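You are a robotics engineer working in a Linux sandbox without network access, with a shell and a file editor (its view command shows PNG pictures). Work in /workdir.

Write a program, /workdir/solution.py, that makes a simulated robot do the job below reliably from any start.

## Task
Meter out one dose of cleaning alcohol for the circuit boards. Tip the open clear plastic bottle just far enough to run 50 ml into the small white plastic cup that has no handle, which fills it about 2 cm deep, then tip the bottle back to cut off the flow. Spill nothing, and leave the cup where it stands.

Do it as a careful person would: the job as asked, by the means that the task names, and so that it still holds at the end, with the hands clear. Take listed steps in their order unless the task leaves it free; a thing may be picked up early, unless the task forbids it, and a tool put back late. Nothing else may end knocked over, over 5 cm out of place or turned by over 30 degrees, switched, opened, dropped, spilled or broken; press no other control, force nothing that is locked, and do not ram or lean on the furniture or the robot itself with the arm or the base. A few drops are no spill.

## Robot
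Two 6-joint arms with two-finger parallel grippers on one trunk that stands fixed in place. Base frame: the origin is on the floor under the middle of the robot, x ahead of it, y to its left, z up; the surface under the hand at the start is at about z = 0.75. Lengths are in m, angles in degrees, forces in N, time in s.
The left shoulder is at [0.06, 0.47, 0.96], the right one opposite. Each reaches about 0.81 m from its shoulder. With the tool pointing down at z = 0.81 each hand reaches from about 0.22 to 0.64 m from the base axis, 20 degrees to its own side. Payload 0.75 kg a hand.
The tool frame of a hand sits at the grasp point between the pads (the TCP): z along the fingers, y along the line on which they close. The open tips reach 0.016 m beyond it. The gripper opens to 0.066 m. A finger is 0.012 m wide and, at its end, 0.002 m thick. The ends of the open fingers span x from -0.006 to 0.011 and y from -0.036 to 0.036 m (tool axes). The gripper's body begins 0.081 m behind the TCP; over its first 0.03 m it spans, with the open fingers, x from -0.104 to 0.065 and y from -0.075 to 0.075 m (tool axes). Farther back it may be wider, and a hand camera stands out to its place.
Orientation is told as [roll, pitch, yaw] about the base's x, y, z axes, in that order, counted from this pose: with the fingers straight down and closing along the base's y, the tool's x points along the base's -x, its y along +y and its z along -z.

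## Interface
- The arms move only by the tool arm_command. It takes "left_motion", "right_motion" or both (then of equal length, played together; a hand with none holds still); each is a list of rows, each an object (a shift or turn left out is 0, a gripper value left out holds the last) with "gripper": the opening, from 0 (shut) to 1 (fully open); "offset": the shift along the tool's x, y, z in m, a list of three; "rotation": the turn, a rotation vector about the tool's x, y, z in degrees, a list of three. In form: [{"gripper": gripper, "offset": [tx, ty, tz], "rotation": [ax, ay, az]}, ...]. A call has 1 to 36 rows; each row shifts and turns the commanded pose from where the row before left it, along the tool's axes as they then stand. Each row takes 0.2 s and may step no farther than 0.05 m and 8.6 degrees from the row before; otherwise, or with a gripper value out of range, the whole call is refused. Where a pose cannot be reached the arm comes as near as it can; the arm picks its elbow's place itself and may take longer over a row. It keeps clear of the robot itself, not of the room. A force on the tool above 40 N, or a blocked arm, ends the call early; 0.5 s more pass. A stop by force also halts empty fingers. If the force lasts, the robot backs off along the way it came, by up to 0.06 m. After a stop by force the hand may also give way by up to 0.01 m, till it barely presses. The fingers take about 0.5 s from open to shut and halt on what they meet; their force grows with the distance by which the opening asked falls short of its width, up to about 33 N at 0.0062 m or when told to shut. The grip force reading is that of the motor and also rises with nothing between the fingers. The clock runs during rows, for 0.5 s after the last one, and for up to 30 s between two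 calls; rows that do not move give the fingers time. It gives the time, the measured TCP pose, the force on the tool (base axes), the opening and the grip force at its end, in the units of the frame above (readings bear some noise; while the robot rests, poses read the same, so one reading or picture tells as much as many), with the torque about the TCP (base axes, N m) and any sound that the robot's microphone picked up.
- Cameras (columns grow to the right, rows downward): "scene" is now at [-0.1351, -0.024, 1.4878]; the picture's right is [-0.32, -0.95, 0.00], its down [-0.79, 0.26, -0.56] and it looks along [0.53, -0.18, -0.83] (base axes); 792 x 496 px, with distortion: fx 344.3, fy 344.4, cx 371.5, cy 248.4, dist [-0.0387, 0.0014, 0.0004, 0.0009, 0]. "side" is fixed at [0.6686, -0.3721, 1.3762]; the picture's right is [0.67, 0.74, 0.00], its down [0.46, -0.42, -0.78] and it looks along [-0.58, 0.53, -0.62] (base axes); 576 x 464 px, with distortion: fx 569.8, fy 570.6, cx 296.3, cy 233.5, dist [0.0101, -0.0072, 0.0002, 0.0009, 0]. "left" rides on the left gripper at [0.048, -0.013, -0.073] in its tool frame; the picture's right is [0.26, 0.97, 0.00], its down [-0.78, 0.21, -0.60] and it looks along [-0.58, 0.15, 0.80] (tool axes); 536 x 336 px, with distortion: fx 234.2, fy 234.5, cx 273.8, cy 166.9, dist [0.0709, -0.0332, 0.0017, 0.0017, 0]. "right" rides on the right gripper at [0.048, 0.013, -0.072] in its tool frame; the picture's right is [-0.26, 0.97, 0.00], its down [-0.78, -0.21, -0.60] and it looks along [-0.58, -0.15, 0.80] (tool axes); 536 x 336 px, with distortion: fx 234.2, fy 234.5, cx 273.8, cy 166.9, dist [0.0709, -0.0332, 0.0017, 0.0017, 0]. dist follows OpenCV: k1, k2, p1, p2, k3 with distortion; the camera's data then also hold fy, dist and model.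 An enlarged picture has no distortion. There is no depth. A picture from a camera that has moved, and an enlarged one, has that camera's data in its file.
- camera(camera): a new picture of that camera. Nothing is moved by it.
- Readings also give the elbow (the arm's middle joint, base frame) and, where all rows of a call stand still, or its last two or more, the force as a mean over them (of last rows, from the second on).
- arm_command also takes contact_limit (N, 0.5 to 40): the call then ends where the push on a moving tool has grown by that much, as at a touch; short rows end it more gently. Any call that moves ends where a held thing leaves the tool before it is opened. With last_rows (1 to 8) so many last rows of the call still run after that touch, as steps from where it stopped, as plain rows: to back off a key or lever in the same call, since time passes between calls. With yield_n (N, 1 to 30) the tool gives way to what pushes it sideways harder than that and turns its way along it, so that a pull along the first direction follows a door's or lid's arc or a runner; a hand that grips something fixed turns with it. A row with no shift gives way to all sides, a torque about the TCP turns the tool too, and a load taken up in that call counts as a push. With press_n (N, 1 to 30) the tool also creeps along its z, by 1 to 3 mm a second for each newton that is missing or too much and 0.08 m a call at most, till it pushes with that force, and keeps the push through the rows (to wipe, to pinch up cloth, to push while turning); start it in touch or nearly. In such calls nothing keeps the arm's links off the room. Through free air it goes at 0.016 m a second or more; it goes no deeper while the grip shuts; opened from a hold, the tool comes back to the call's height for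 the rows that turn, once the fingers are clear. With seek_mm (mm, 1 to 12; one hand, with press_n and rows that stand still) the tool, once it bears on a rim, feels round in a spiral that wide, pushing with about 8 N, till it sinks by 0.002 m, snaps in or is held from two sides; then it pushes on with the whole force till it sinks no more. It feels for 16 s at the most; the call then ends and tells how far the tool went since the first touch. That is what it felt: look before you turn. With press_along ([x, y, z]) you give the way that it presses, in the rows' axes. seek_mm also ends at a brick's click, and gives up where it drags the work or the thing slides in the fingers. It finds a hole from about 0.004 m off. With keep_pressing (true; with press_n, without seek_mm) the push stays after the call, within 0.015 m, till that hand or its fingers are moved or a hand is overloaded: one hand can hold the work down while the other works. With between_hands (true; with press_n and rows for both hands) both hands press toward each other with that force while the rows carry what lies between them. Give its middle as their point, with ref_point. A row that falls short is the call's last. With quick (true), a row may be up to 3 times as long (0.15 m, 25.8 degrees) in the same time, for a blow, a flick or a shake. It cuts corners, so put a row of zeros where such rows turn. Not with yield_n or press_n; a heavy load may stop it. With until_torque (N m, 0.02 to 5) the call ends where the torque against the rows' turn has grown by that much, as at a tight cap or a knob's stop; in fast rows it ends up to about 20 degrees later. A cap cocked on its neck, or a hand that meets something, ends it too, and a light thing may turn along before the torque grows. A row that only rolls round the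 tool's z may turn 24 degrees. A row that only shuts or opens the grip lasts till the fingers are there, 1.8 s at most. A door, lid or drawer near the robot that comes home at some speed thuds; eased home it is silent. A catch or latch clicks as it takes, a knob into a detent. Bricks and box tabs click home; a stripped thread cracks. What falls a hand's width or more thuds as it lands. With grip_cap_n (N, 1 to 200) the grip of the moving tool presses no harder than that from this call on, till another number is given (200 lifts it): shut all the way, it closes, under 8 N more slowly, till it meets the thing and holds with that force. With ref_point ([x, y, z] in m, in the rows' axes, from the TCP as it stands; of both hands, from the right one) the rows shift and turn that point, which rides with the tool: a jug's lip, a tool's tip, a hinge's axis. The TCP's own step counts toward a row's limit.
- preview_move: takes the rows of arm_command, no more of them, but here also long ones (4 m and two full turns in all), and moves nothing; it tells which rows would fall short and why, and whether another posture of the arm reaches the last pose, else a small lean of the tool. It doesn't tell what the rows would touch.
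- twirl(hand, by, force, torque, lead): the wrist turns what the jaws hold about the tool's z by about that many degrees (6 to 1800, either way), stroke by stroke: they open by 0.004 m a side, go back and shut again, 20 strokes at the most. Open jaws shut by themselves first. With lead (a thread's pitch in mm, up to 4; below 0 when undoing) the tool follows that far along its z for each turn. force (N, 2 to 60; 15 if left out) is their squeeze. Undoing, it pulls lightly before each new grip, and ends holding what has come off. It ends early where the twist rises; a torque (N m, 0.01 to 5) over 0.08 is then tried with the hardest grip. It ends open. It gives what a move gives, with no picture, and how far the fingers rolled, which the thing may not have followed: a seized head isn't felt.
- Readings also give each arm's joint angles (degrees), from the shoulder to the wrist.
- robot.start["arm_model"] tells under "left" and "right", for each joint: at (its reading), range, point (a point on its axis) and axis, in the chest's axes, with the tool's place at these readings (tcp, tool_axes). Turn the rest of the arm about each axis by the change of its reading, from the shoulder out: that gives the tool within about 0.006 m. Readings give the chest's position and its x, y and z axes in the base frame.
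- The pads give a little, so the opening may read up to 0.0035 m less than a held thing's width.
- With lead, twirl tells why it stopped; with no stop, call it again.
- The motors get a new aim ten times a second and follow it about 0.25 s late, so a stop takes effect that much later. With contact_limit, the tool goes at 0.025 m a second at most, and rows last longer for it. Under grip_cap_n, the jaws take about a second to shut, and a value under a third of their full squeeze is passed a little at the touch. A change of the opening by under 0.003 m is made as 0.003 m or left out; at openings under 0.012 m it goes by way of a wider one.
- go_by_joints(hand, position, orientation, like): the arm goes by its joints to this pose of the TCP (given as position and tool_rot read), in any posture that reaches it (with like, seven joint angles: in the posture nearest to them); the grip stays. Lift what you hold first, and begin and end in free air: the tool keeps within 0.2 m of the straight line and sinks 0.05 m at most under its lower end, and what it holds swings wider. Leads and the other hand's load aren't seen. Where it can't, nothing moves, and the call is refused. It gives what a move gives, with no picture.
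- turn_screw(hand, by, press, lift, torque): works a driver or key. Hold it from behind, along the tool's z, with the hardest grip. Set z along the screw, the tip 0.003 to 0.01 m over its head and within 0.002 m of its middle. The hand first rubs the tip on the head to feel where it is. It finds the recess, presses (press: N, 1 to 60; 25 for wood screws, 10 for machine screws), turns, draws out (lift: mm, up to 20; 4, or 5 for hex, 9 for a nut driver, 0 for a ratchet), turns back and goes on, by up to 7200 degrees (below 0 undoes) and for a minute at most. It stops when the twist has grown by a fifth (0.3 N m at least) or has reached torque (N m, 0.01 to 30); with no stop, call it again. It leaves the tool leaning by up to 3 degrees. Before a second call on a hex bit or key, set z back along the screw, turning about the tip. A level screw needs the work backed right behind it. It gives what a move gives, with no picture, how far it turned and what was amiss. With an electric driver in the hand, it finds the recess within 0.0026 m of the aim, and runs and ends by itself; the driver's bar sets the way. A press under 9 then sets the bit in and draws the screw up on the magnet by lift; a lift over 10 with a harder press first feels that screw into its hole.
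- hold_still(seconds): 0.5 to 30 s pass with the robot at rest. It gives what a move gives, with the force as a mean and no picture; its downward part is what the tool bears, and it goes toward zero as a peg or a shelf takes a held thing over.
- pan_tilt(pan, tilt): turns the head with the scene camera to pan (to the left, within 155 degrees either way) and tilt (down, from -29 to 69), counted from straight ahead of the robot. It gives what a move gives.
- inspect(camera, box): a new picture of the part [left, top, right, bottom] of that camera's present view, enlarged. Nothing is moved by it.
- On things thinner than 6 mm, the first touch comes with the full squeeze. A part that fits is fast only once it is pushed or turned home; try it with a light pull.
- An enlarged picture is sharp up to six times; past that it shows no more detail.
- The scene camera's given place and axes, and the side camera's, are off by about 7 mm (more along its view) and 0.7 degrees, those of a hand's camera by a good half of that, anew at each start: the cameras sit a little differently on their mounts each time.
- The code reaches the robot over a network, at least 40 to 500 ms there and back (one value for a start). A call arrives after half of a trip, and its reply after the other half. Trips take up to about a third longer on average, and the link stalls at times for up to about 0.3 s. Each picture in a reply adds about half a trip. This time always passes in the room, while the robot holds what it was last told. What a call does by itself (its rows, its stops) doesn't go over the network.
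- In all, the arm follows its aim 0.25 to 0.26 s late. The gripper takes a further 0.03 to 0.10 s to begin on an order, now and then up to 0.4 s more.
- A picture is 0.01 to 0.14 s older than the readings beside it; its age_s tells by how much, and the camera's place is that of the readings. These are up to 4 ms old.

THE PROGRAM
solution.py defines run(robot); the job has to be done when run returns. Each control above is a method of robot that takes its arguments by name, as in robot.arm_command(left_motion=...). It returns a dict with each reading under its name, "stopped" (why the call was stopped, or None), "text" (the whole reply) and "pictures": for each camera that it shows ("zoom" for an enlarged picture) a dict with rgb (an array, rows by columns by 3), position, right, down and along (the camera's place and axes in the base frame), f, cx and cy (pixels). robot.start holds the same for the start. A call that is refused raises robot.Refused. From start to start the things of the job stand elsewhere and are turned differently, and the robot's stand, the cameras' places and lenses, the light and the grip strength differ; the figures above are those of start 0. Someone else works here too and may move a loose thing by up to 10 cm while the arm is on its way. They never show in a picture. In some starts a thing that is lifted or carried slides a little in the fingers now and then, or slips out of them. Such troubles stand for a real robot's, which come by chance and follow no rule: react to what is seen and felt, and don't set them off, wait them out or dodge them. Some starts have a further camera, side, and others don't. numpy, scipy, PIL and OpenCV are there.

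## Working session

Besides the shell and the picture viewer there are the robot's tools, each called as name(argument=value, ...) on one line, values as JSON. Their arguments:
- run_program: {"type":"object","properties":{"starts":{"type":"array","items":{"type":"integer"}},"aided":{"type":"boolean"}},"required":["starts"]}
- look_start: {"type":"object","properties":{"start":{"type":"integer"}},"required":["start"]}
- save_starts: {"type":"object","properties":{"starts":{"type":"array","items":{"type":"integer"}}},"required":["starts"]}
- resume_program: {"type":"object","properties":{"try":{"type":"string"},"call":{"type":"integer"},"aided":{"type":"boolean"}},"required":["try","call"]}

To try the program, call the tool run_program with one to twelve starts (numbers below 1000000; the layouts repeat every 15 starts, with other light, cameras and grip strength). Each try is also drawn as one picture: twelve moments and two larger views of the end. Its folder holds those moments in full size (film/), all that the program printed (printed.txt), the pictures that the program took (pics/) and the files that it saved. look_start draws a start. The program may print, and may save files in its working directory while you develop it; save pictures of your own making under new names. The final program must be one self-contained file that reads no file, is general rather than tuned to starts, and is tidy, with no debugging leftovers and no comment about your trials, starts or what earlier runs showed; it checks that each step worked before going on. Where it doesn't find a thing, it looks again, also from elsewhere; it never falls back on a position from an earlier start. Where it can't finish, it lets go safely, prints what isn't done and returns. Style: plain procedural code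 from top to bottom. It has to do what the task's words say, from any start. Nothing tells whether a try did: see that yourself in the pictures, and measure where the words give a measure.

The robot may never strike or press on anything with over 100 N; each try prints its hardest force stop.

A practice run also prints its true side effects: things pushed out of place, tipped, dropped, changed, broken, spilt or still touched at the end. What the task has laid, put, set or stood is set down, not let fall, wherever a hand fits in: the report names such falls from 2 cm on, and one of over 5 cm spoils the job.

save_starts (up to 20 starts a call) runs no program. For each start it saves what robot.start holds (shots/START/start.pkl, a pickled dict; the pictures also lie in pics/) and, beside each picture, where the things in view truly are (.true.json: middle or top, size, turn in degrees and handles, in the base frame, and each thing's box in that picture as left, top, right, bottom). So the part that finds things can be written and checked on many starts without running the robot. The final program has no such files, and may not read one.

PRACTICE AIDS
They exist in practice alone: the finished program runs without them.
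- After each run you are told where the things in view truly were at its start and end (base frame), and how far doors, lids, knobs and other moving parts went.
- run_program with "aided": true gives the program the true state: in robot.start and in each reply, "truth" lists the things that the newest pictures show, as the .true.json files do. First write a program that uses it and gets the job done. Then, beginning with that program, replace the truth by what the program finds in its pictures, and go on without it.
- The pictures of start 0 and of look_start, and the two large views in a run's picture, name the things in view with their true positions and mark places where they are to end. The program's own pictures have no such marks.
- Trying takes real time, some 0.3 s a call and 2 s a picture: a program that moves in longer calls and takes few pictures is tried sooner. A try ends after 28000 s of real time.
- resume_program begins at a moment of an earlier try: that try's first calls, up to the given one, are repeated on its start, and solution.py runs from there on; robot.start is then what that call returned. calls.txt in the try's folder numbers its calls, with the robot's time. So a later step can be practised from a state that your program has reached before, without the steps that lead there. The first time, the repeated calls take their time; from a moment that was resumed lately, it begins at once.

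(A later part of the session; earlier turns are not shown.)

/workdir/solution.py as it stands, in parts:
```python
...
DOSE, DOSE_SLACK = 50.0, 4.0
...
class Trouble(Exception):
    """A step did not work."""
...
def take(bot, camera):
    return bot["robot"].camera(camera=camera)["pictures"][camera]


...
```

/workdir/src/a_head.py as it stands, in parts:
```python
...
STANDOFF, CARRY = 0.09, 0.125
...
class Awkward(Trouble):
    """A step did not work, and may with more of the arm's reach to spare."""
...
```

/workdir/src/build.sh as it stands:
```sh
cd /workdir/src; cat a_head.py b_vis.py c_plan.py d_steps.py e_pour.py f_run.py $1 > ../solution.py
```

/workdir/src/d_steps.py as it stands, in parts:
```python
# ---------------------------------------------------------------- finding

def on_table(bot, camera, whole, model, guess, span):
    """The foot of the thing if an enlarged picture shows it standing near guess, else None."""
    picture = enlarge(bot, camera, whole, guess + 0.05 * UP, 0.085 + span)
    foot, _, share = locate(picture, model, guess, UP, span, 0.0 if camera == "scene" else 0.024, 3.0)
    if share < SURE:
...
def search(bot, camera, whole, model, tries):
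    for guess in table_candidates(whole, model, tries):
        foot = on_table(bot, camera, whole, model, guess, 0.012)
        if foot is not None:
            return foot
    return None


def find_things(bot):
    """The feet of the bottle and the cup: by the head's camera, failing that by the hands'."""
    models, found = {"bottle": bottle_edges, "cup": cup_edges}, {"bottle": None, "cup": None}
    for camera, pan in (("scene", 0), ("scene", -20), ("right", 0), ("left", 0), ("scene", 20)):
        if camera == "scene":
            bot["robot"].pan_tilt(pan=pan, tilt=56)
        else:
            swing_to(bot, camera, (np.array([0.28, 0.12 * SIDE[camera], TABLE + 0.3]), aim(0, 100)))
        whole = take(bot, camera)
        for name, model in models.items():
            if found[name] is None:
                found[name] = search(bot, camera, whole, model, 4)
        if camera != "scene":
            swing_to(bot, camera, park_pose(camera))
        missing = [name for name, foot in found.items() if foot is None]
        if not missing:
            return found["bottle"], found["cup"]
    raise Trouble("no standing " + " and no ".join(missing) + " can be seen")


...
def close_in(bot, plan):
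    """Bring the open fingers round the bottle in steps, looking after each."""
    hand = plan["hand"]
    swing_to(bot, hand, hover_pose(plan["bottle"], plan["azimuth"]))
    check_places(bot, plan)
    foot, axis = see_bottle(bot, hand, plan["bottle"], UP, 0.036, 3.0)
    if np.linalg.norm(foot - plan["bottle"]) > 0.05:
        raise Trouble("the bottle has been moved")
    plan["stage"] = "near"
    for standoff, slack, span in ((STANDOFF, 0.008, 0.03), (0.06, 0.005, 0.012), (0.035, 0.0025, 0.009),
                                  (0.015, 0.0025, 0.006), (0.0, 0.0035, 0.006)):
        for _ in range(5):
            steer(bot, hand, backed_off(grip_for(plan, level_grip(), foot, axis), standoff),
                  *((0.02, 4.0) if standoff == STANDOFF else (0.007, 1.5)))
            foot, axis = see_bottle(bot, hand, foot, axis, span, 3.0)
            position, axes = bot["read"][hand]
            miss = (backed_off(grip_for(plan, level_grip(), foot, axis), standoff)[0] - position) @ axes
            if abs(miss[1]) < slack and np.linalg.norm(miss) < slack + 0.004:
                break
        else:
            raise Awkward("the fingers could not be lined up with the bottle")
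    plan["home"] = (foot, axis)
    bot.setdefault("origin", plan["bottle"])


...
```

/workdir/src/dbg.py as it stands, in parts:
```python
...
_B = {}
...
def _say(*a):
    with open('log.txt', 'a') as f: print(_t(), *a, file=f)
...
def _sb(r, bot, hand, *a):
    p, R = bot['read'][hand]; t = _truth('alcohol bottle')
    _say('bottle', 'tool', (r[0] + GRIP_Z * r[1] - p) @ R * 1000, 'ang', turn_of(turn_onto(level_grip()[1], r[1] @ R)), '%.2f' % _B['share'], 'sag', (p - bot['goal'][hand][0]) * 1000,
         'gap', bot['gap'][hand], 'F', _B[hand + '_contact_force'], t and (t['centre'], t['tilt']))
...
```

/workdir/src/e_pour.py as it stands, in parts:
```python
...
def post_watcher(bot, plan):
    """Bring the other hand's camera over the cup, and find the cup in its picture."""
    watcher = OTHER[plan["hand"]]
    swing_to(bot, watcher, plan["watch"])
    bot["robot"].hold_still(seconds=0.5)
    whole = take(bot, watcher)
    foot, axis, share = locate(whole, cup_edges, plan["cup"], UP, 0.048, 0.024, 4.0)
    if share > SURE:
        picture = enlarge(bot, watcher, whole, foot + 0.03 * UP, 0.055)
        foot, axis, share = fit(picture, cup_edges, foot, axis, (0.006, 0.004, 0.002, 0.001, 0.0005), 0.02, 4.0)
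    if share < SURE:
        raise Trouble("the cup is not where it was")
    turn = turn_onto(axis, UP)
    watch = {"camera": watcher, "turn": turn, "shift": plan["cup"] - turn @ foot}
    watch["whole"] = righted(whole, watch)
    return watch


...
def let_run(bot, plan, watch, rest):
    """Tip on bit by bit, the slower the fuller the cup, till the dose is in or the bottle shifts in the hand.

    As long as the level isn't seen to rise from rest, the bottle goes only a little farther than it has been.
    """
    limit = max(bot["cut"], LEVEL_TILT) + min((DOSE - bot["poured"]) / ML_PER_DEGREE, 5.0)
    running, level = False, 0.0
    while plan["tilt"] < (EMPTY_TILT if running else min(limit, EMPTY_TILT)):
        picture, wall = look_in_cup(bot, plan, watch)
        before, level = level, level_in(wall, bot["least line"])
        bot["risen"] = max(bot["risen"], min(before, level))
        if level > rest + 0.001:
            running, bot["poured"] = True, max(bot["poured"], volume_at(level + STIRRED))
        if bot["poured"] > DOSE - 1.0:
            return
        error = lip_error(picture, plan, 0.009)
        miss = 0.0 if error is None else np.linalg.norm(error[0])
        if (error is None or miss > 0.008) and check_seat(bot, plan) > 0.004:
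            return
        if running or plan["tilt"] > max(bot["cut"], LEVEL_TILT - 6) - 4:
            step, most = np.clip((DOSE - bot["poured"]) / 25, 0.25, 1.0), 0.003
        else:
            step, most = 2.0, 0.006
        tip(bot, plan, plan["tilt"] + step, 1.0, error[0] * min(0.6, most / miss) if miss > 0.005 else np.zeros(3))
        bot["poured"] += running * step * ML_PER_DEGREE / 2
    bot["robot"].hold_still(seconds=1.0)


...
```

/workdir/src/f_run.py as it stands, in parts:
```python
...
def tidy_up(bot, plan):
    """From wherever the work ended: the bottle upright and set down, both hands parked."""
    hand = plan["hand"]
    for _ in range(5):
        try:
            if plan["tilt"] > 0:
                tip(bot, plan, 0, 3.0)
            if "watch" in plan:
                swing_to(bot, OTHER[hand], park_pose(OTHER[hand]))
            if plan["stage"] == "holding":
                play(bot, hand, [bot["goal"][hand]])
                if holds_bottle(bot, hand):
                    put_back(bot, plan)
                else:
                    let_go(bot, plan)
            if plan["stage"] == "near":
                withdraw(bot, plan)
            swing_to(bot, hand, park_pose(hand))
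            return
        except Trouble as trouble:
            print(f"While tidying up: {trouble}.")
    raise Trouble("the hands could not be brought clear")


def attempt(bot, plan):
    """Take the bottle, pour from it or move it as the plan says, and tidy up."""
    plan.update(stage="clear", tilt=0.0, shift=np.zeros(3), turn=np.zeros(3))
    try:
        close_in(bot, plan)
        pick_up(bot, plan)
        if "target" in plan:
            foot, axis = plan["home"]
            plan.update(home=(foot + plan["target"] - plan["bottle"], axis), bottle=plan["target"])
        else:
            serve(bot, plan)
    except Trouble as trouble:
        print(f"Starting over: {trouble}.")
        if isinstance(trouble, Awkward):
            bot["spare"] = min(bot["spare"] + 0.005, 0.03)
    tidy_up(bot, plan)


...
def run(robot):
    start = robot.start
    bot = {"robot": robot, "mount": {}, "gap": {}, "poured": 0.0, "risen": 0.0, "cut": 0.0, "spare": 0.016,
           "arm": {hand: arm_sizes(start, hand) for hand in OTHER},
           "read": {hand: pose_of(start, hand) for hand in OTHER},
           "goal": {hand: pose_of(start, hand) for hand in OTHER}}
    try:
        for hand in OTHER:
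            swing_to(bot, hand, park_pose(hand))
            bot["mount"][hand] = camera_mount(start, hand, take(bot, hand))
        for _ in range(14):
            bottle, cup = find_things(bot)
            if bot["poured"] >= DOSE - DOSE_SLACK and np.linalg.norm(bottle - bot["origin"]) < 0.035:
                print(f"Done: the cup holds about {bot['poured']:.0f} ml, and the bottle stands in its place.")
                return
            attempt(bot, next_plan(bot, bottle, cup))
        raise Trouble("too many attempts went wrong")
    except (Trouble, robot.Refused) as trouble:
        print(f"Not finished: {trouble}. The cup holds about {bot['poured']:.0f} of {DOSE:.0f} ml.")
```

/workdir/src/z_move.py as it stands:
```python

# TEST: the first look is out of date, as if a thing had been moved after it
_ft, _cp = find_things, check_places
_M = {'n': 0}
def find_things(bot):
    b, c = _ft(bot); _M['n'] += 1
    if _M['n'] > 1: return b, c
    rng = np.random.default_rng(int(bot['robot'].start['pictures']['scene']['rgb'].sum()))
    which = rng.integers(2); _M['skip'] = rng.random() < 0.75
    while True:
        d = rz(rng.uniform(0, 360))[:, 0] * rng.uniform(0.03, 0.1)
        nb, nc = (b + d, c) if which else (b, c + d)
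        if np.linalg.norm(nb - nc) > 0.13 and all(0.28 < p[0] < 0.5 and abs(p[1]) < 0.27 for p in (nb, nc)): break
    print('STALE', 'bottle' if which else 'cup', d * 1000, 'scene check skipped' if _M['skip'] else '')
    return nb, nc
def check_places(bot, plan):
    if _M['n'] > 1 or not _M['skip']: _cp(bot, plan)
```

```bash
cd /workdir/src; python3 - <<'EOF'
import re
def sub(f, a, b):
    s = open(f).read(); assert s.count(a) == 1, (f, a, s.count(a)); open(f, 'w').write(s.replace(a, b))
sub('d_steps.py', '''# ---------------------------------------------------------------- finding

''', '''# ---------------------------------------------------------------- finding

MODELS = {"bottle": bottle_edges, "cup": cup_edges}


''')
sub('d_steps.py', '''    models, found = {"bottle": bottle_edges, "cup": cup_edges}, {"bottle": None, "cup": None}
''', '''    found = dict.fromkeys(MODELS)
''')
sub('d_steps.py', 'for name, model in models.items():', 'for name, model in MODELS.items():')
sub('d_steps.py', '''def check_places(bot, plan):
    """Raise if the head's camera sees the cup or the bottle elsewhere than the plan has them."""
    whole = take(bot, "scene")
    for name, model in (("cup", cup_edges), ("bottle", bottle_edges)):
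        foot = on_table(bot, "scene", whole, model, plan[name], 0.012)
        if foot is None:
            foot = search(bot, "scene", whole, model, 2)
''', '''def check_places(bot, plan, names):
    """Raise if the head's camera sees one of these things elsewhere than the plan has it."""
    whole = take(bot, "scene")
    for name in names:
        foot = on_table(bot, "scene", whole, MODELS[name], plan[name], 0.012)
        if foot is None:
            foot = search(bot, "scene", whole, MODELS[name], 2)
''')
sub('d_steps.py', '    check_places(bot, plan)\n', '    check_places(bot, plan, ["cup", "bottle"])\n')
sub('d_steps.py', '''    bot.setdefault("origin", plan["bottle"])
''', '')
sub('d_steps.py', '''    hand = plan["hand"]
    height = bot["read"][hand][0][2] - plan["home"][0][2]
''', '''    hand, bot["displaced"] = plan["hand"], True
    height = bot["read"][hand][0][2] - plan["home"][0][2]
''')
sub('e_pour.py', '''        raise Trouble("the cup is not where it was")
''', '''        raise Trouble("the cup is not where it was")
    if np.linalg.norm(foot - plan["cup"]) > 0.035:
        check_places(bot, plan, ["cup"])
''')
sub('f_run.py', '''            plan.update(home=(foot + plan["target"] - plan["bottle"], axis), bottle=plan["target"])
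''', '''            plan.update(home=(foot + plan["target"] - plan["bottle"], axis), bottle=plan["target"])
            bot["displaced"] = True
''')
sub('f_run.py', '''    bot = {"robot": robot, "mount": {}, "gap": {}, "poured": 0.0, "risen": 0.0, "cut": 0.0, "spare": 0.016,
''', '''    bot = {"robot": robot, "mount": {}, "gap": {}, "spare": 0.016, "displaced": False,
           "poured": 0.0, "risen": 0.0, "cut": 0.0,
''')
sub('f_run.py', '''            bottle, cup = find_things(bot)
''', '''            bottle, cup = find_things(bot)
            # The bottle belongs where it stands, unless the robot itself has left it elsewhere.
            if not bot["displaced"]:
                bot["origin"] = bottle
''')
sub('z_move.py', 'all(0.28 < p[0] < 0.5 and abs(p[1]) < 0.27 for p in (nb, nc))', 'all(0.26 < p[0] < 0.5 and abs(p[1]) < 0.27 for p in [nb if which else nc])')
sub('z_move.py', '''def check_places(bot, plan):
    if _M['n'] > 1 or not _M['skip']: _cp(bot, plan)''', '''def check_places(bot, plan, names):
    if _M['n'] > 1 or not _M['skip'] or len(names) == 1: _cp(bot, plan, names)''')
EOF
sh build.sh "dbg.py z_move.py"; python3 -c "import ast;ast.parse(open('../solution.py').read())"
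```

```text
(no output)
```

run_program(starts=[2,4,6,11], aided=true)

```text
start 2: the program ran to its end; ended at 297 s after 212 calls; force stops 0; side effects: none; picture: runs/023_start2/film.png
truly, at the start (base frame, m): alcohol bottle middle [0.447, -0.116, 0.819], turned 52.0 degrees; weighing cup middle [0.285, 0.119, 0.778], turned 157.0 degrees; lid middle [0.4, -0.2, 0.758], turned -90.0 degrees; rechargeable cell middle [0.567, 0.173, 0.761], turned -106.0 degrees; rechargeable cell middle [0.574, 0.197, 0.761], turned -100.0 degrees; rechargeable cell middle [0.575, 0.226, 0.761], turned -104.0 degrees; steel dish middle [0.582, -0.17, 0.766], turned -90.0 degrees; cell tray middle [0.576, 0.211, 0.755], turned -101.0 degrees; rechargeable cell middle [0.587, 0.249, 0.761], turned -97.0 degrees; cell charger middle [0.575, -0.035, 0.764], turned -95.0 degrees; circuit board middle [0.555, -0.295, 0.762], turned -86.0 degrees; charger switch middle [0.61, -0.072, 0.774], turned to -0.0 degrees (shut 0.0, open 40.0); test button middle [0.577, 0.061, 0.769], slid to -0.0 (shut 0.0, open 0.003); cell tester middle [0.582, 0.082, 0.764], turned -81.0 degrees; pliers middle [0.55, 0.375, 0.758], turned -76.0 degrees; mug middle [0.66, 0.35, 0.797], turned -50.0 degrees
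truly, at the end (base frame, m): alcohol bottle middle [0.479, -0.088, 0.819], turned 42.0 degrees; weighing cup middle [0.285, 0.119, 0.778], turned 157.0 degrees; lid middle [0.4, -0.2, 0.758], turned -90.0 degrees; pliers middle [0.55, 0.375, 0.758], turned -76.0 degrees; wide clear box lid middle [0.375, 0.731, 0.928], turned -89.0 degrees; circuit board middle [0.555, -0.295, 0.762], turned -86.0 degrees; keypad double zero key middle [0.544, 0.502, 0.77], slid to -0.0 (shut 0.0, open 0.003); keypad dot key middle [0.544, 0.521, 0.77], slid to -0.0 (shut 0.0, open 0.003); keypad ok key middle [0.563, 0.503, 0.77], slid to -0.0 (shut 0.0, open 0.003); keypad three key middle [0.563, 0.522, 0.77], slid to -0.0 (shut 0.0, open 0.003); keypad zero key middle [0.544, 0.55, 0.77], slid to -0.0 (shut 0.0, open 0.003); rechargeable cell middle [0.575, 0.226, 0.761], turned -104.0 degrees; rechargeable cell middle [0.587, 0.249, 0.761], turned -97.0 degrees; keypad equals key middle [0.582, 0.503, 0.77], slid to -0.0 (shut 0.0, open 0.003); brass wool pot middle [0.545, -0.56, 0.768], turned -90.0 degrees; keypad six key middle [0.582, 0.522, 0.77], slid to -0.0 (shut 0.0, open 0.003)
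truly, parts that move: charger switch turns from 0 (shut) to 40 (open) degrees: -0 at the start, -0 to -0 on the way, -0 at the end; test button slides from 0 (shut) to 3 (open) mm: -0 at the start, -0 to -0 on the way, -0 at the end; keypad double zero key slides from 0 (shut) to 3 (open) mm: -0 at the start, -0 to -0 on the way, -0 at the end; keypad dot key slides from 0 (shut) to 3 (open) mm: -0 at the start, -0 to -0 on the way, -0 at the end; keypad ok key slides from 0 (shut) to 3 (open) mm: -0 at the start, -0 to -0 on the way, -0 at the end; keypad three key slides from 0 (shut) to 3 (open) mm: -0 at the start, -0 to -0 on the way, -0 at the end; keypad zero key slides from 0 (shut) to 3 (open) mm: -0 at the start, -0 to -0 on the way, -0 at the end; keypad equals key slides from 0 (shut) to 3 (open) mm: -0 at the start, -0 to -0 on the way, -0 at the end
STALE bottle [30.9 28.2  0. ] scene check skipped
Starting over: the right arm was stopped (stopped in row 9 (right hand): the held thing left the tool; the commanded pose is now the measured one).
Done: the cup holds about 50 ml, and the bottle stands in its place.

start 4: the program ran to its end; ended at 148 s after 159 calls; force stops 0; side effects: none; picture: runs/023_start4/film.png
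truly, at the start (base frame, m): alcohol bottle middle [0.365, 0.036, 0.819], turned -110.0 degrees; weighing cup middle [0.437, 0.157, 0.778], turned 42.0 degrees; lid middle [0.4, -0.2, 0.758], turned -90.0 degrees; cell charger middle [0.575, -0.035, 0.764], turned -95.0 degrees; steel dish middle [0.582, -0.17, 0.766], turned -90.0 degrees; charger switch middle [0.61, -0.072, 0.774], turned to -0.0 degrees (shut 0.0, open 40.0); test button middle [0.577, 0.061, 0.769], slid to -0.0 (shut 0.0, open 0.003); circuit board middle [0.555, -0.295, 0.762], turned -86.0 degrees; cell tester middle [0.582, 0.082, 0.764], turned -81.0 degrees; rechargeable cell middle [0.567, 0.173, 0.761], turned -106.0 degrees; rechargeable cell middle [0.574, 0.197, 0.761], turned -100.0 degrees; kitchen scale tare button middle [0.7, 0.021, 0.769], slid to -0.0 (shut 0.0, open 0.002); circuit board middle [0.665, -0.275, 0.762], turned -103.0 degrees
truly, at the end (base frame, m): alcohol bottle middle [0.366, 0.034, 0.819], turned -111.0 degrees; weighing cup middle [0.437, 0.157, 0.778], turned 42.0 degrees; lid middle [0.4, -0.2, 0.758], turned -90.0 degrees; pliers middle [0.55, 0.375, 0.758], turned -76.0 degrees; circuit board middle [0.555, -0.295, 0.762], turned -86.0 degrees; wide clear box lid middle [0.375, 0.731, 0.928], turned -89.0 degrees; keypad double zero key middle [0.544, 0.502, 0.77], slid to -0.0 (shut 0.0, open 0.003); keypad dot key middle [0.544, 0.521, 0.77], slid to -0.0 (shut 0.0, open 0.003); keypad ok key middle [0.563, 0.503, 0.77], slid to -0.0 (shut 0.0, open 0.003); keypad three key middle [0.563, 0.522, 0.77], slid to -0.0 (shut 0.0, open 0.003); keypad zero key middle [0.543, 0.55, 0.77], slid to -0.0 (shut 0.0, open 0.003); rechargeable cell middle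 [0.575, 0.227, 0.761], turned -104.0 degrees; rechargeable cell middle [0.587, 0.25, 0.761], turned -97.0 degrees; brass wool pot middle [0.545, -0.56, 0.768], turned -90.0 degrees; keypad equals key middle [0.582, 0.503, 0.77], slid to -0.0 (shut 0.0, open 0.003); keypad two key middle [0.563, 0.541, 0.77], slid to -0.0 (shut 0.0, open 0.003)
truly, parts that move: charger switch turns from 0 (shut) to 40 (open) degrees: -0 at the start, -0 to -0 on the way, -0 at the end; test button slides from 0 (shut) to 3 (open) mm: -0 at the start, -0 to -0 on the way, -0 at the end; kitchen scale tare button slides from 0 (shut) to 2 (open) mm: -0 at the start, -0 to -0 on the way, -0 at the end; keypad double zero key slides from 0 (shut) to 3 (open) mm: -0 at the start, -0 to -0 on the way, -0 at the end; keypad dot key slides from 0 (shut) to 3 (open) mm: -0 at the start, -0 to -0 on the way, -0 at the end; keypad ok key slides from 0 (shut) to 3 (open) mm: -0 at the start, -0 to -0 on the way, -0 at the end; keypad three key slides from 0 (shut) to 3 (open) mm: -0 at the start, -0 to -0 on the way, -0 at the end; keypad zero key slides from 0 (shut) to 3 (open) mm: -0 at the start, -0 to -0 on the way, -0 at the end
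STALE cup [-26.2  48.3   0. ] 
Starting over: the cup has been moved.
Done: the cup holds about 51 ml, and the bottle stands in its place.

start 6: the program ran to its end; ended at 149 s after 156 calls; force stops 0; side effects: none; picture: runs/023_start6/film.png
truly, at the start (base frame, m): alcohol bottle middle [0.241, -0.202, 0.819], turned 147.0 degrees; weighing cup middle [0.283, 0.118, 0.778], turned -143.0 degrees; lid middle [0.35, -0.3, 0.758], turned -90.0 degrees; rechargeable cell middle [0.517, 0.073, 0.761], turned -106.0 degrees; rechargeable cell middle [0.524, 0.097, 0.761], turned -100.0 degrees; rechargeable cell middle [0.525, 0.127, 0.761], turned -104.0 degrees; cell tray middle [0.526, 0.112, 0.755], turned -101.0 degrees; rechargeable cell middle [0.537, 0.15, 0.761], turned -97.0 degrees; test button middle [0.527, -0.039, 0.769], slid to -0.0 (shut 0.0, open 0.003); cell charger middle [0.525, -0.135, 0.764], turned -95.0 degrees; cell tester middle [0.532, -0.018, 0.764], turned -81.0 degrees; charger switch middle [0.56, -0.172, 0.774], turned to -0.0 degrees (shut 0.0, open 40.0); steel dish middle [0.532, -0.27, 0.766], turned -90.0 degrees; pliers middle [0.5, 0.275, 0.758], turned -76.0 degrees
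truly, at the end (base frame, m): alcohol bottle middle [0.242, -0.2, 0.819], turned 147.0 degrees; weighing cup middle [0.283, 0.118, 0.778], turned -143.0 degrees; wide clear box lid middle [0.325, 0.631, 0.928], turned -89.0 degrees; lid middle [0.35, -0.3, 0.758], turned -90.0 degrees; keypad double zero key middle [0.494, 0.402, 0.77], slid to -0.0 (shut 0.0, open 0.003); keypad dot key middle [0.494, 0.421, 0.77], slid to -0.0 (shut 0.0, open 0.003); circuit board middle [0.505, -0.395, 0.762], turned -86.0 degrees; keypad zero key middle [0.493, 0.45, 0.77], slid to -0.0 (shut 0.0, open 0.003); keypad ok key middle [0.513, 0.403, 0.77], slid to -0.0 (shut 0.0, open 0.003); keypad three key middle [0.513, 0.422, 0.77], slid to -0.0 (shut 0.0, open 0.003); pliers middle [0.5, 0.275, 0.758], turned -76.0 degrees; keypad two key middle [0.513, 0.441, 0.77], slid to -0.0 (shut 0.0, open 0.003); wide clear box middle [0.324, 0.631, 0.85], turned -89.0 degrees; forward arrow key middle [0.493, 0.483, 0.77], slid to -0.0 (shut 0.0, open 0.003); keypad one key middle [0.512, 0.46, 0.77], slid to -0.0 (shut 0.0, open 0.003); keypad equals key middle [0.532, 0.403, 0.77], slid to -0.0 (shut 0.0, open 0.003)
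truly, parts that move: test button slides from 0 (shut) to 3 (open) mm: -0 at the start, -0 to -0 on the way, -0 at the end; charger switch turns from 0 (shut) to 40 (open) degrees: -0 at the start, -0 to -0 on the way, -0 at the end; keypad double zero key slides from 0 (shut) to 3 (open) mm: -0 at the start, -0 to -0 on the way, -0 at the end; keypad dot key slides from 0 (shut) to 3 (open) mm: -0 at the start, -0 to -0 on the way, -0 at the end; keypad zero key slides from 0 (shut) to 3 (open) mm: -0 at the start, -0 to -0 on the way, -0 at the end; keypad ok key slides from 0 (shut) to 3 (open) mm: -0 at the start, -0 to -0 on the way, -0 at the end; keypad three key slides from 0 (shut) to 3 (open) mm: -0 at the start, -0 to -0 on the way, -0 at the end; keypad two key slides from 0 (shut) to 3 (open) mm: -0 at the start, -0 to -0 on the way, -0 at the end
STALE bottle [62.8 46.5  0. ] 
Starting over: the bottle has been moved.
Done: the cup holds about 48 ml, and the bottle stands in its place.

start 11: the program ran to its end; ended at 156 s after 167 calls; force stops 0; side effects: none; picture: runs/023_start11/film.png
truly, at the start (base frame, m): alcohol bottle middle [0.451, -0.111, 0.819], turned -171.0 degrees; weighing cup middle [0.408, 0.027, 0.778], turned 112.0 degrees; lid middle [0.4, -0.25, 0.758], turned -90.0 degrees; steel dish middle [0.582, -0.22, 0.766], turned -90.0 degrees; circuit board middle [0.555, -0.345, 0.762], turned -86.0 degrees; charger switch middle [0.61, -0.122, 0.774], turned to -0.0 degrees (shut 0.0, open 40.0); cell charger middle [0.575, -0.085, 0.764], turned -95.0 degrees; test button middle [0.577, 0.011, 0.769], slid to -0.0 (shut 0.0, open 0.003); circuit board middle [0.665, -0.325, 0.762], turned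 -103.0 degrees; rechargeable cell middle [0.567, 0.123, 0.761], turned -106.0 degrees; rechargeable cell middle [0.574, 0.147, 0.761], turned -100.0 degrees; cell tester middle [0.582, 0.032, 0.764], turned -81.0 degrees
truly, at the end (base frame, m): alcohol bottle middle [0.457, -0.114, 0.819], turned -172.0 degrees; weighing cup middle [0.408, 0.027, 0.778], turned 112.0 degrees; lid middle [0.4, -0.25, 0.758], turned -90.0 degrees; wide clear box lid middle [0.375, 0.681, 0.928], turned -89.0 degrees; circuit board middle [0.555, -0.345, 0.762], turned -86.0 degrees; pliers middle [0.55, 0.325, 0.758], turned -76.0 degrees; keypad double zero key middle [0.544, 0.452, 0.77], slid to -0.0 (shut 0.0, open 0.003); keypad dot key middle [0.544, 0.471, 0.77], slid to -0.0 (shut 0.0, open 0.003); keypad ok key middle [0.563, 0.453, 0.77], slid to -0.0 (shut 0.0, open 0.003); keypad zero key middle [0.544, 0.5, 0.77], slid to -0.0 (shut 0.0, open 0.003); keypad three key middle [0.563, 0.472, 0.77], slid to -0.0 (shut 0.0, open 0.003); keypad two key middle [0.563, 0.491, 0.77], slid to -0.0 (shut 0.0, open 0.003); wide clear box middle [0.375, 0.681, 0.85], turned -89.0 degrees; keypad equals key middle [0.582, 0.453, 0.77], slid to -0.0 (shut 0.0, open 0.003); keypad one key middle [0.562, 0.51, 0.77], slid to -0.0 (shut 0.0, open 0.003); keypad six key middle [0.582, 0.472, 0.77], slid to -0.0 (shut 0.0, open 0.003)
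truly, parts that move: charger switch turns from 0 (shut) to 40 (open) degrees: -0 at the start, -0 to -0 on the way, -0 at the end; test button slides from 0 (shut) to 3 (open) mm: -0 at the start, -0 to -0 on the way, -0 at the end; keypad double zero key slides from 0 (shut) to 3 (open) mm: -0 at the start, -0 to -0 on the way, -0 at the end; keypad dot key slides from 0 (shut) to 3 (open) mm: -0 at the start, -0 to -0 on the way, -0 at the end; keypad ok key slides from 0 (shut) to 3 (open) mm: -0 at the start, -0 to -0 on the way, -0 at the end; keypad zero key slides from 0 (shut) to 3 (open) mm: -0 at the start, -0 to -0 on the way, -0 at the end; keypad three key slides from 0 (shut) to 3 (open) mm: -0 at the start, -0 to -0 on the way, -0 at the end; keypad two key slides from 0 (shut) to 3 (open) mm: -0 at the start, -0 to -0 on the way, -0 at the end
STALE cup [-19.5  40.7   0. ] 
Starting over: the cup has been moved.
Done: the cup holds about 47 ml, and the bottle stands in its place.
```

```bash
cd /workdir/src; grep -h 'plan' ../runs/023_start2/log.txt | cut -c1-170; python3 - <<'EOF'
def sub(f, a, b):
    s = open(f).read(); assert s.count(a) == 1, (f, a, s.count(a)); open(f, 'w').write(s.replace(a, b))
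sub('d_steps.py', '''            raise Awkward("the fingers could not be lined up with the bottle")
''', '''            raise Awkward("the fingers could not be lined up with the bottle")
        if standoff == STANDOFF and np.linalg.norm((foot - plan["bottle"])[:2]) > 0.028:
            check_places(bot, plan, ["bottle"])
''')
s = open('dbg.py').read()
s = s.replace("_say('bottle', 'tool',", "_say('bottle', 'off %.0f' % (1000 * np.linalg.norm((r[0] - _B['plan']['bottle'])[:2])), 'tool',")
open('dbg.py', 'w').write(s)
EOF
sh build.sh "dbg.py z_move.py"
```

```text
 10.5 plan {'hand': 'right', 'azimuth': 60, 'toward': 150, 'twist': 45, 'spare': 0.032}
 55.3 plan {'hand': 'left', 'azimuth': -70, 'toward': -90, 'twist': 30, 'spare': 0.032}
241.0 plan {'hand': 'right', 'azimuth': 10, 'target': array([ 491.5, -105.9,  750. ]), 'spare': 0.016}
```

run_program(starts=[2], aided=true)

```text
start 2: the program ran to its end; ended at 263 s after 184 calls; force stops 0; side effects: none; picture: runs/024_start2/film.png
truly, at the start (base frame, m): alcohol bottle middle [0.447, -0.116, 0.819], turned 52.0 degrees; weighing cup middle [0.285, 0.119, 0.778], turned 157.0 degrees; lid middle [0.4, -0.2, 0.758], turned -90.0 degrees; rechargeable cell middle [0.567, 0.173, 0.761], turned -106.0 degrees; rechargeable cell middle [0.574, 0.197, 0.761], turned -100.0 degrees; rechargeable cell middle [0.575, 0.226, 0.761], turned -104.0 degrees; steel dish middle [0.582, -0.17, 0.766], turned -90.0 degrees; cell tray middle [0.576, 0.211, 0.755], turned -101.0 degrees; rechargeable cell middle [0.587, 0.249, 0.761], turned -97.0 degrees; cell charger middle [0.575, -0.035, 0.764], turned -95.0 degrees; circuit board middle [0.555, -0.295, 0.762], turned -86.0 degrees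; charger switch middle [0.61, -0.072, 0.774], turned to -0.0 degrees (shut 0.0, open 40.0); test button middle [0.577, 0.061, 0.769], slid to -0.0 (shut 0.0, open 0.003); cell tester middle [0.582, 0.082, 0.764], turned -81.0 degrees; pliers middle [0.55, 0.375, 0.758], turned -76.0 degrees; mug middle [0.66, 0.35, 0.797], turned -50.0 degrees
truly, at the end (base frame, m): alcohol bottle middle [0.446, -0.118, 0.819], turned 43.0 degrees; weighing cup middle [0.285, 0.119, 0.778], turned 157.0 degrees; lid middle [0.4, -0.2, 0.758], turned -90.0 degrees; pliers middle [0.55, 0.375, 0.758], turned -76.0 degrees; wide clear box lid middle [0.375, 0.731, 0.928], turned -89.0 degrees; circuit board middle [0.555, -0.295, 0.762], turned -86.0 degrees; keypad double zero key middle [0.544, 0.502, 0.77], slid to -0.0 (shut 0.0, open 0.003); keypad dot key middle [0.544, 0.521, 0.77], slid to -0.0 (shut 0.0, open 0.003); keypad ok key middle [0.563, 0.503, 0.77], slid to -0.0 (shut 0.0, open 0.003); keypad zero key middle [0.544, 0.55, 0.77], slid to -0.0 (shut 0.0, open 0.003); keypad three key middle [0.563, 0.522, 0.77], slid to -0.0 (shut 0.0, open 0.003); rechargeable cell middle [0.575, 0.226, 0.761], turned -104.0 degrees; rechargeable cell middle [0.587, 0.249, 0.761], turned -97.0 degrees; keypad equals key middle [0.582, 0.503, 0.77], slid to -0.0 (shut 0.0, open 0.003); brass wool pot middle [0.545, -0.56, 0.768], turned -90.0 degrees; keypad six key middle [0.582, 0.522, 0.77], slid to -0.0 (shut 0.0, open 0.003)
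truly, parts that move: charger switch turns from 0 (shut) to 40 (open) degrees: -0 at the start, -0 to -0 on the way, -0 at the end; test button slides from 0 (shut) to 3 (open) mm: -0 at the start, -0 to -0 on the way, -0 at the end; keypad double zero key slides from 0 (shut) to 3 (open) mm: -0 at the start, -0 to -0 on the way, -0 at the end; keypad dot key slides from 0 (shut) to 3 (open) mm: -0 at the start, -0 to -0 on the way, -0 at the end; keypad ok key slides from 0 (shut) to 3 (open) mm: -0 at the start, -0 to -0 on the way, -0 at the end; keypad three key slides from 0 (shut) to 3 (open) mm: -0 at the start, -0 to -0 on the way, -0 at the end; keypad zero key slides from 0 (shut) to 3 (open) mm: -0 at the start, -0 to -0 on the way, -0 at the end; keypad equals key slides from 0 (shut) to 3 (open) mm: -0 at the start, -0 to -0 on the way, -0 at the end
STALE bottle [ 1.2 64.9  0. ] scene check skipped
Starting over: the bottle has been moved.
Starting over: the left arm was stopped (stopped in row 12 (left hand): the held thing left the tool; the commanded pose is now the measured one).
Done: the cup holds about 47 ml, and the bottle stands in its place.
```

```bash
cd /workdir/src; grep ' bottle off' ../runs/024_start2/log.txt | awk '{printf "%s ", $4}'; echo; python3 - <<'EOF'
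def sub(f, a, b):
    s = open(f).read(); assert s.count(a) == 1, (f, a, s.count(a)); open(f, 'w').write(s.replace(a, b))
sub('e_pour.py', 'if bot["poured"] > DOSE - 1.0:', 'if bot["poured"] > DOSE:')
sub('f_run.py', '''        except Trouble as trouble:
            print(f"While tidying up''', '''        except (Trouble, bot["robot"].Refused) as trouble:
            print(f"While tidying up''')
sub('f_run.py', '''    except Trouble as trouble:
        print(f"Starting over''', '''    except (Trouble, bot["robot"].Refused) as trouble:
        print(f"Starting over''')
EOF
sh build.sh; cd ..; python3 - <<'EOF'
import ast, collections
src = open('solution.py').read(); t = ast.parse(src)
loads = collections.Counter(n.id for n in ast.walk(t) if isinstance(n, ast.Name) and isinstance(n.ctx, ast.Load))
top = []
for n in t.body:
    if isinstance(n, (ast.FunctionDef, ast.ClassDef)): top.append(n.name)
    elif isinstance(n, ast.Assign): top += [m.id for x in n.targets for m in ast.walk(x) if isinstance(m, ast.Name)]
    elif isinstance(n, (ast.Import, ast.ImportFrom)): top += [(a.asname or a.name) for a in n.names]
print('unused top', [n for n in top if not loads[n]], 'dups', [n for n, c in collections.Counter(top).items() if c > 1])
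import builtins
for f in ast.walk(t):
    if isinstance(f, ast.FunctionDef):
        L = {n.id for n in ast.walk(f) if isinstance(n, ast.Name) and isinstance(n.ctx, ast.Load)}
        S = {n.id for n in ast.walk(f) if isinstance(n, ast.Name) and isinstance(n.ctx, ast.Store)} | {a.arg for a in ast.walk(f) if isinstance(a, ast.arg)}
        u = S - L - {'_'}
        if u: print('unused local', f.name, u)
print(len(src.splitlines()), 'lines; longest', max(map(len, src.splitlines())))
import re
print([l for l in src.splitlines() if re.search(r'truth|debug|open\(|pickle|trial|start \d', l, re.I)])
EOF
grep -n -B3 '^# -----' solution.py | grep -v '^--' | head -60; tail -5 solution.py
```

```text
50 53 54 25 23 24 23 23 22 25 23 23 23 22 22 
unused top ['run'] dups []
1205 lines; longest 118
[]
44-    """A step did not work, and may with more of the arm's reach to spare."""
45-
46-
47:# ---------------------------------------------------------------- geometry
96-            for k in range(1, count + 1)]
97-
98-
99:# ---------------------------------------------------------------- the arms
193-    move(bot, hand, (goal[0] + pose[0] - now[0], pose[1] @ now[1].T @ goal[1]), step, turn)
194-
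195-
196:# ---------------------------------------------------------------- pictures
454-    return dict(picture, position=position + axes @ mount["true"])
455-
456-
457:# ---------------------------------------------------------------- planning
696-            return plan
697-    return None
698-
699:# ---------------------------------------------------------------- finding
801-    return np.linalg.norm(foot - old_foot + BOTTLE_H * (axis - old_axis))
802-
803-
804:# ---------------------------------------------------------------- handling the bottle
898-    plan["stage"] = "clear"
899-
900-
901:# ---------------------------------------------------------------- the level in the cup
947-    return max((WALL_Z[peak] for peak in peaks if strength[peak] > 0.6 * strength[peaks].max()), default=0.0)
948-
949-
950:# ---------------------------------------------------------------- pouring
1112-        rest = level_at_rest(bot, plan, watch)
1113-    raise Trouble("the dose did not come together")
1114-
1115:# ---------------------------------------------------------------- the job
                return
            attempt(bot, next_plan(bot, bottle, cup))
        raise Trouble("too many attempts went wrong")
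    except (Trouble, robot.Refused) as trouble:
        print(f"Not finished: {trouble}. The cup holds about {bot['poured']:.0f} of {DOSE:.0f} ml.")
```

```bash
cd /workdir/src; python3 - <<'EOF'
def sub(f, a, b):
    s = open(f).read(); assert s.count(a) == 1, (f, a, s.count(a)); open(f, 'w').write(s.replace(a, b))
sub('d_steps.py', '''np.linalg.norm((foot - plan["bottle"])[:2]) > 0.028:''', '''np.linalg.norm((foot - plan["bottle"])[:2]) > CAMERAS_DIFFER:''')
sub('e_pour.py', '''np.linalg.norm(foot - plan["cup"]) > 0.035:''', '''np.linalg.norm(foot - plan["cup"]) > CAMERAS_DIFFER:''')
sub('d_steps.py', '''MODELS = {"bottle": bottle_edges, "cup": cup_edges}
''', '''MODELS = {"bottle": bottle_edges, "cup": cup_edges}
# A hand's camera and the head's may place the same thing this far apart.
CAMERAS_DIFFER = 0.042
''')
for f in ('c_plan.py', 'e_pour.py'):
    s = open(f).read().rstrip('\n') + '\n\n\n'; open(f, 'w').write(s)
EOF
sh build.sh; cd ..; python3 -c "import runpy; print(runpy.run_path('solution.py')['run'])"; grep -n -B3 '^# -----.*\(finding\|the job\)' solution.py; cp solution.py /tmp/final_a.py; md5sum solution.py
```

```text
<function run at 0x7f66b0f331a0>
697-    return None
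698-
699-
700:# ---------------------------------------------------------------- finding
--
1117-
1118-
1119-
1120:# ---------------------------------------------------------------- the job
fab3c5216248938e848dd399cfe0ec59  solution.py
```

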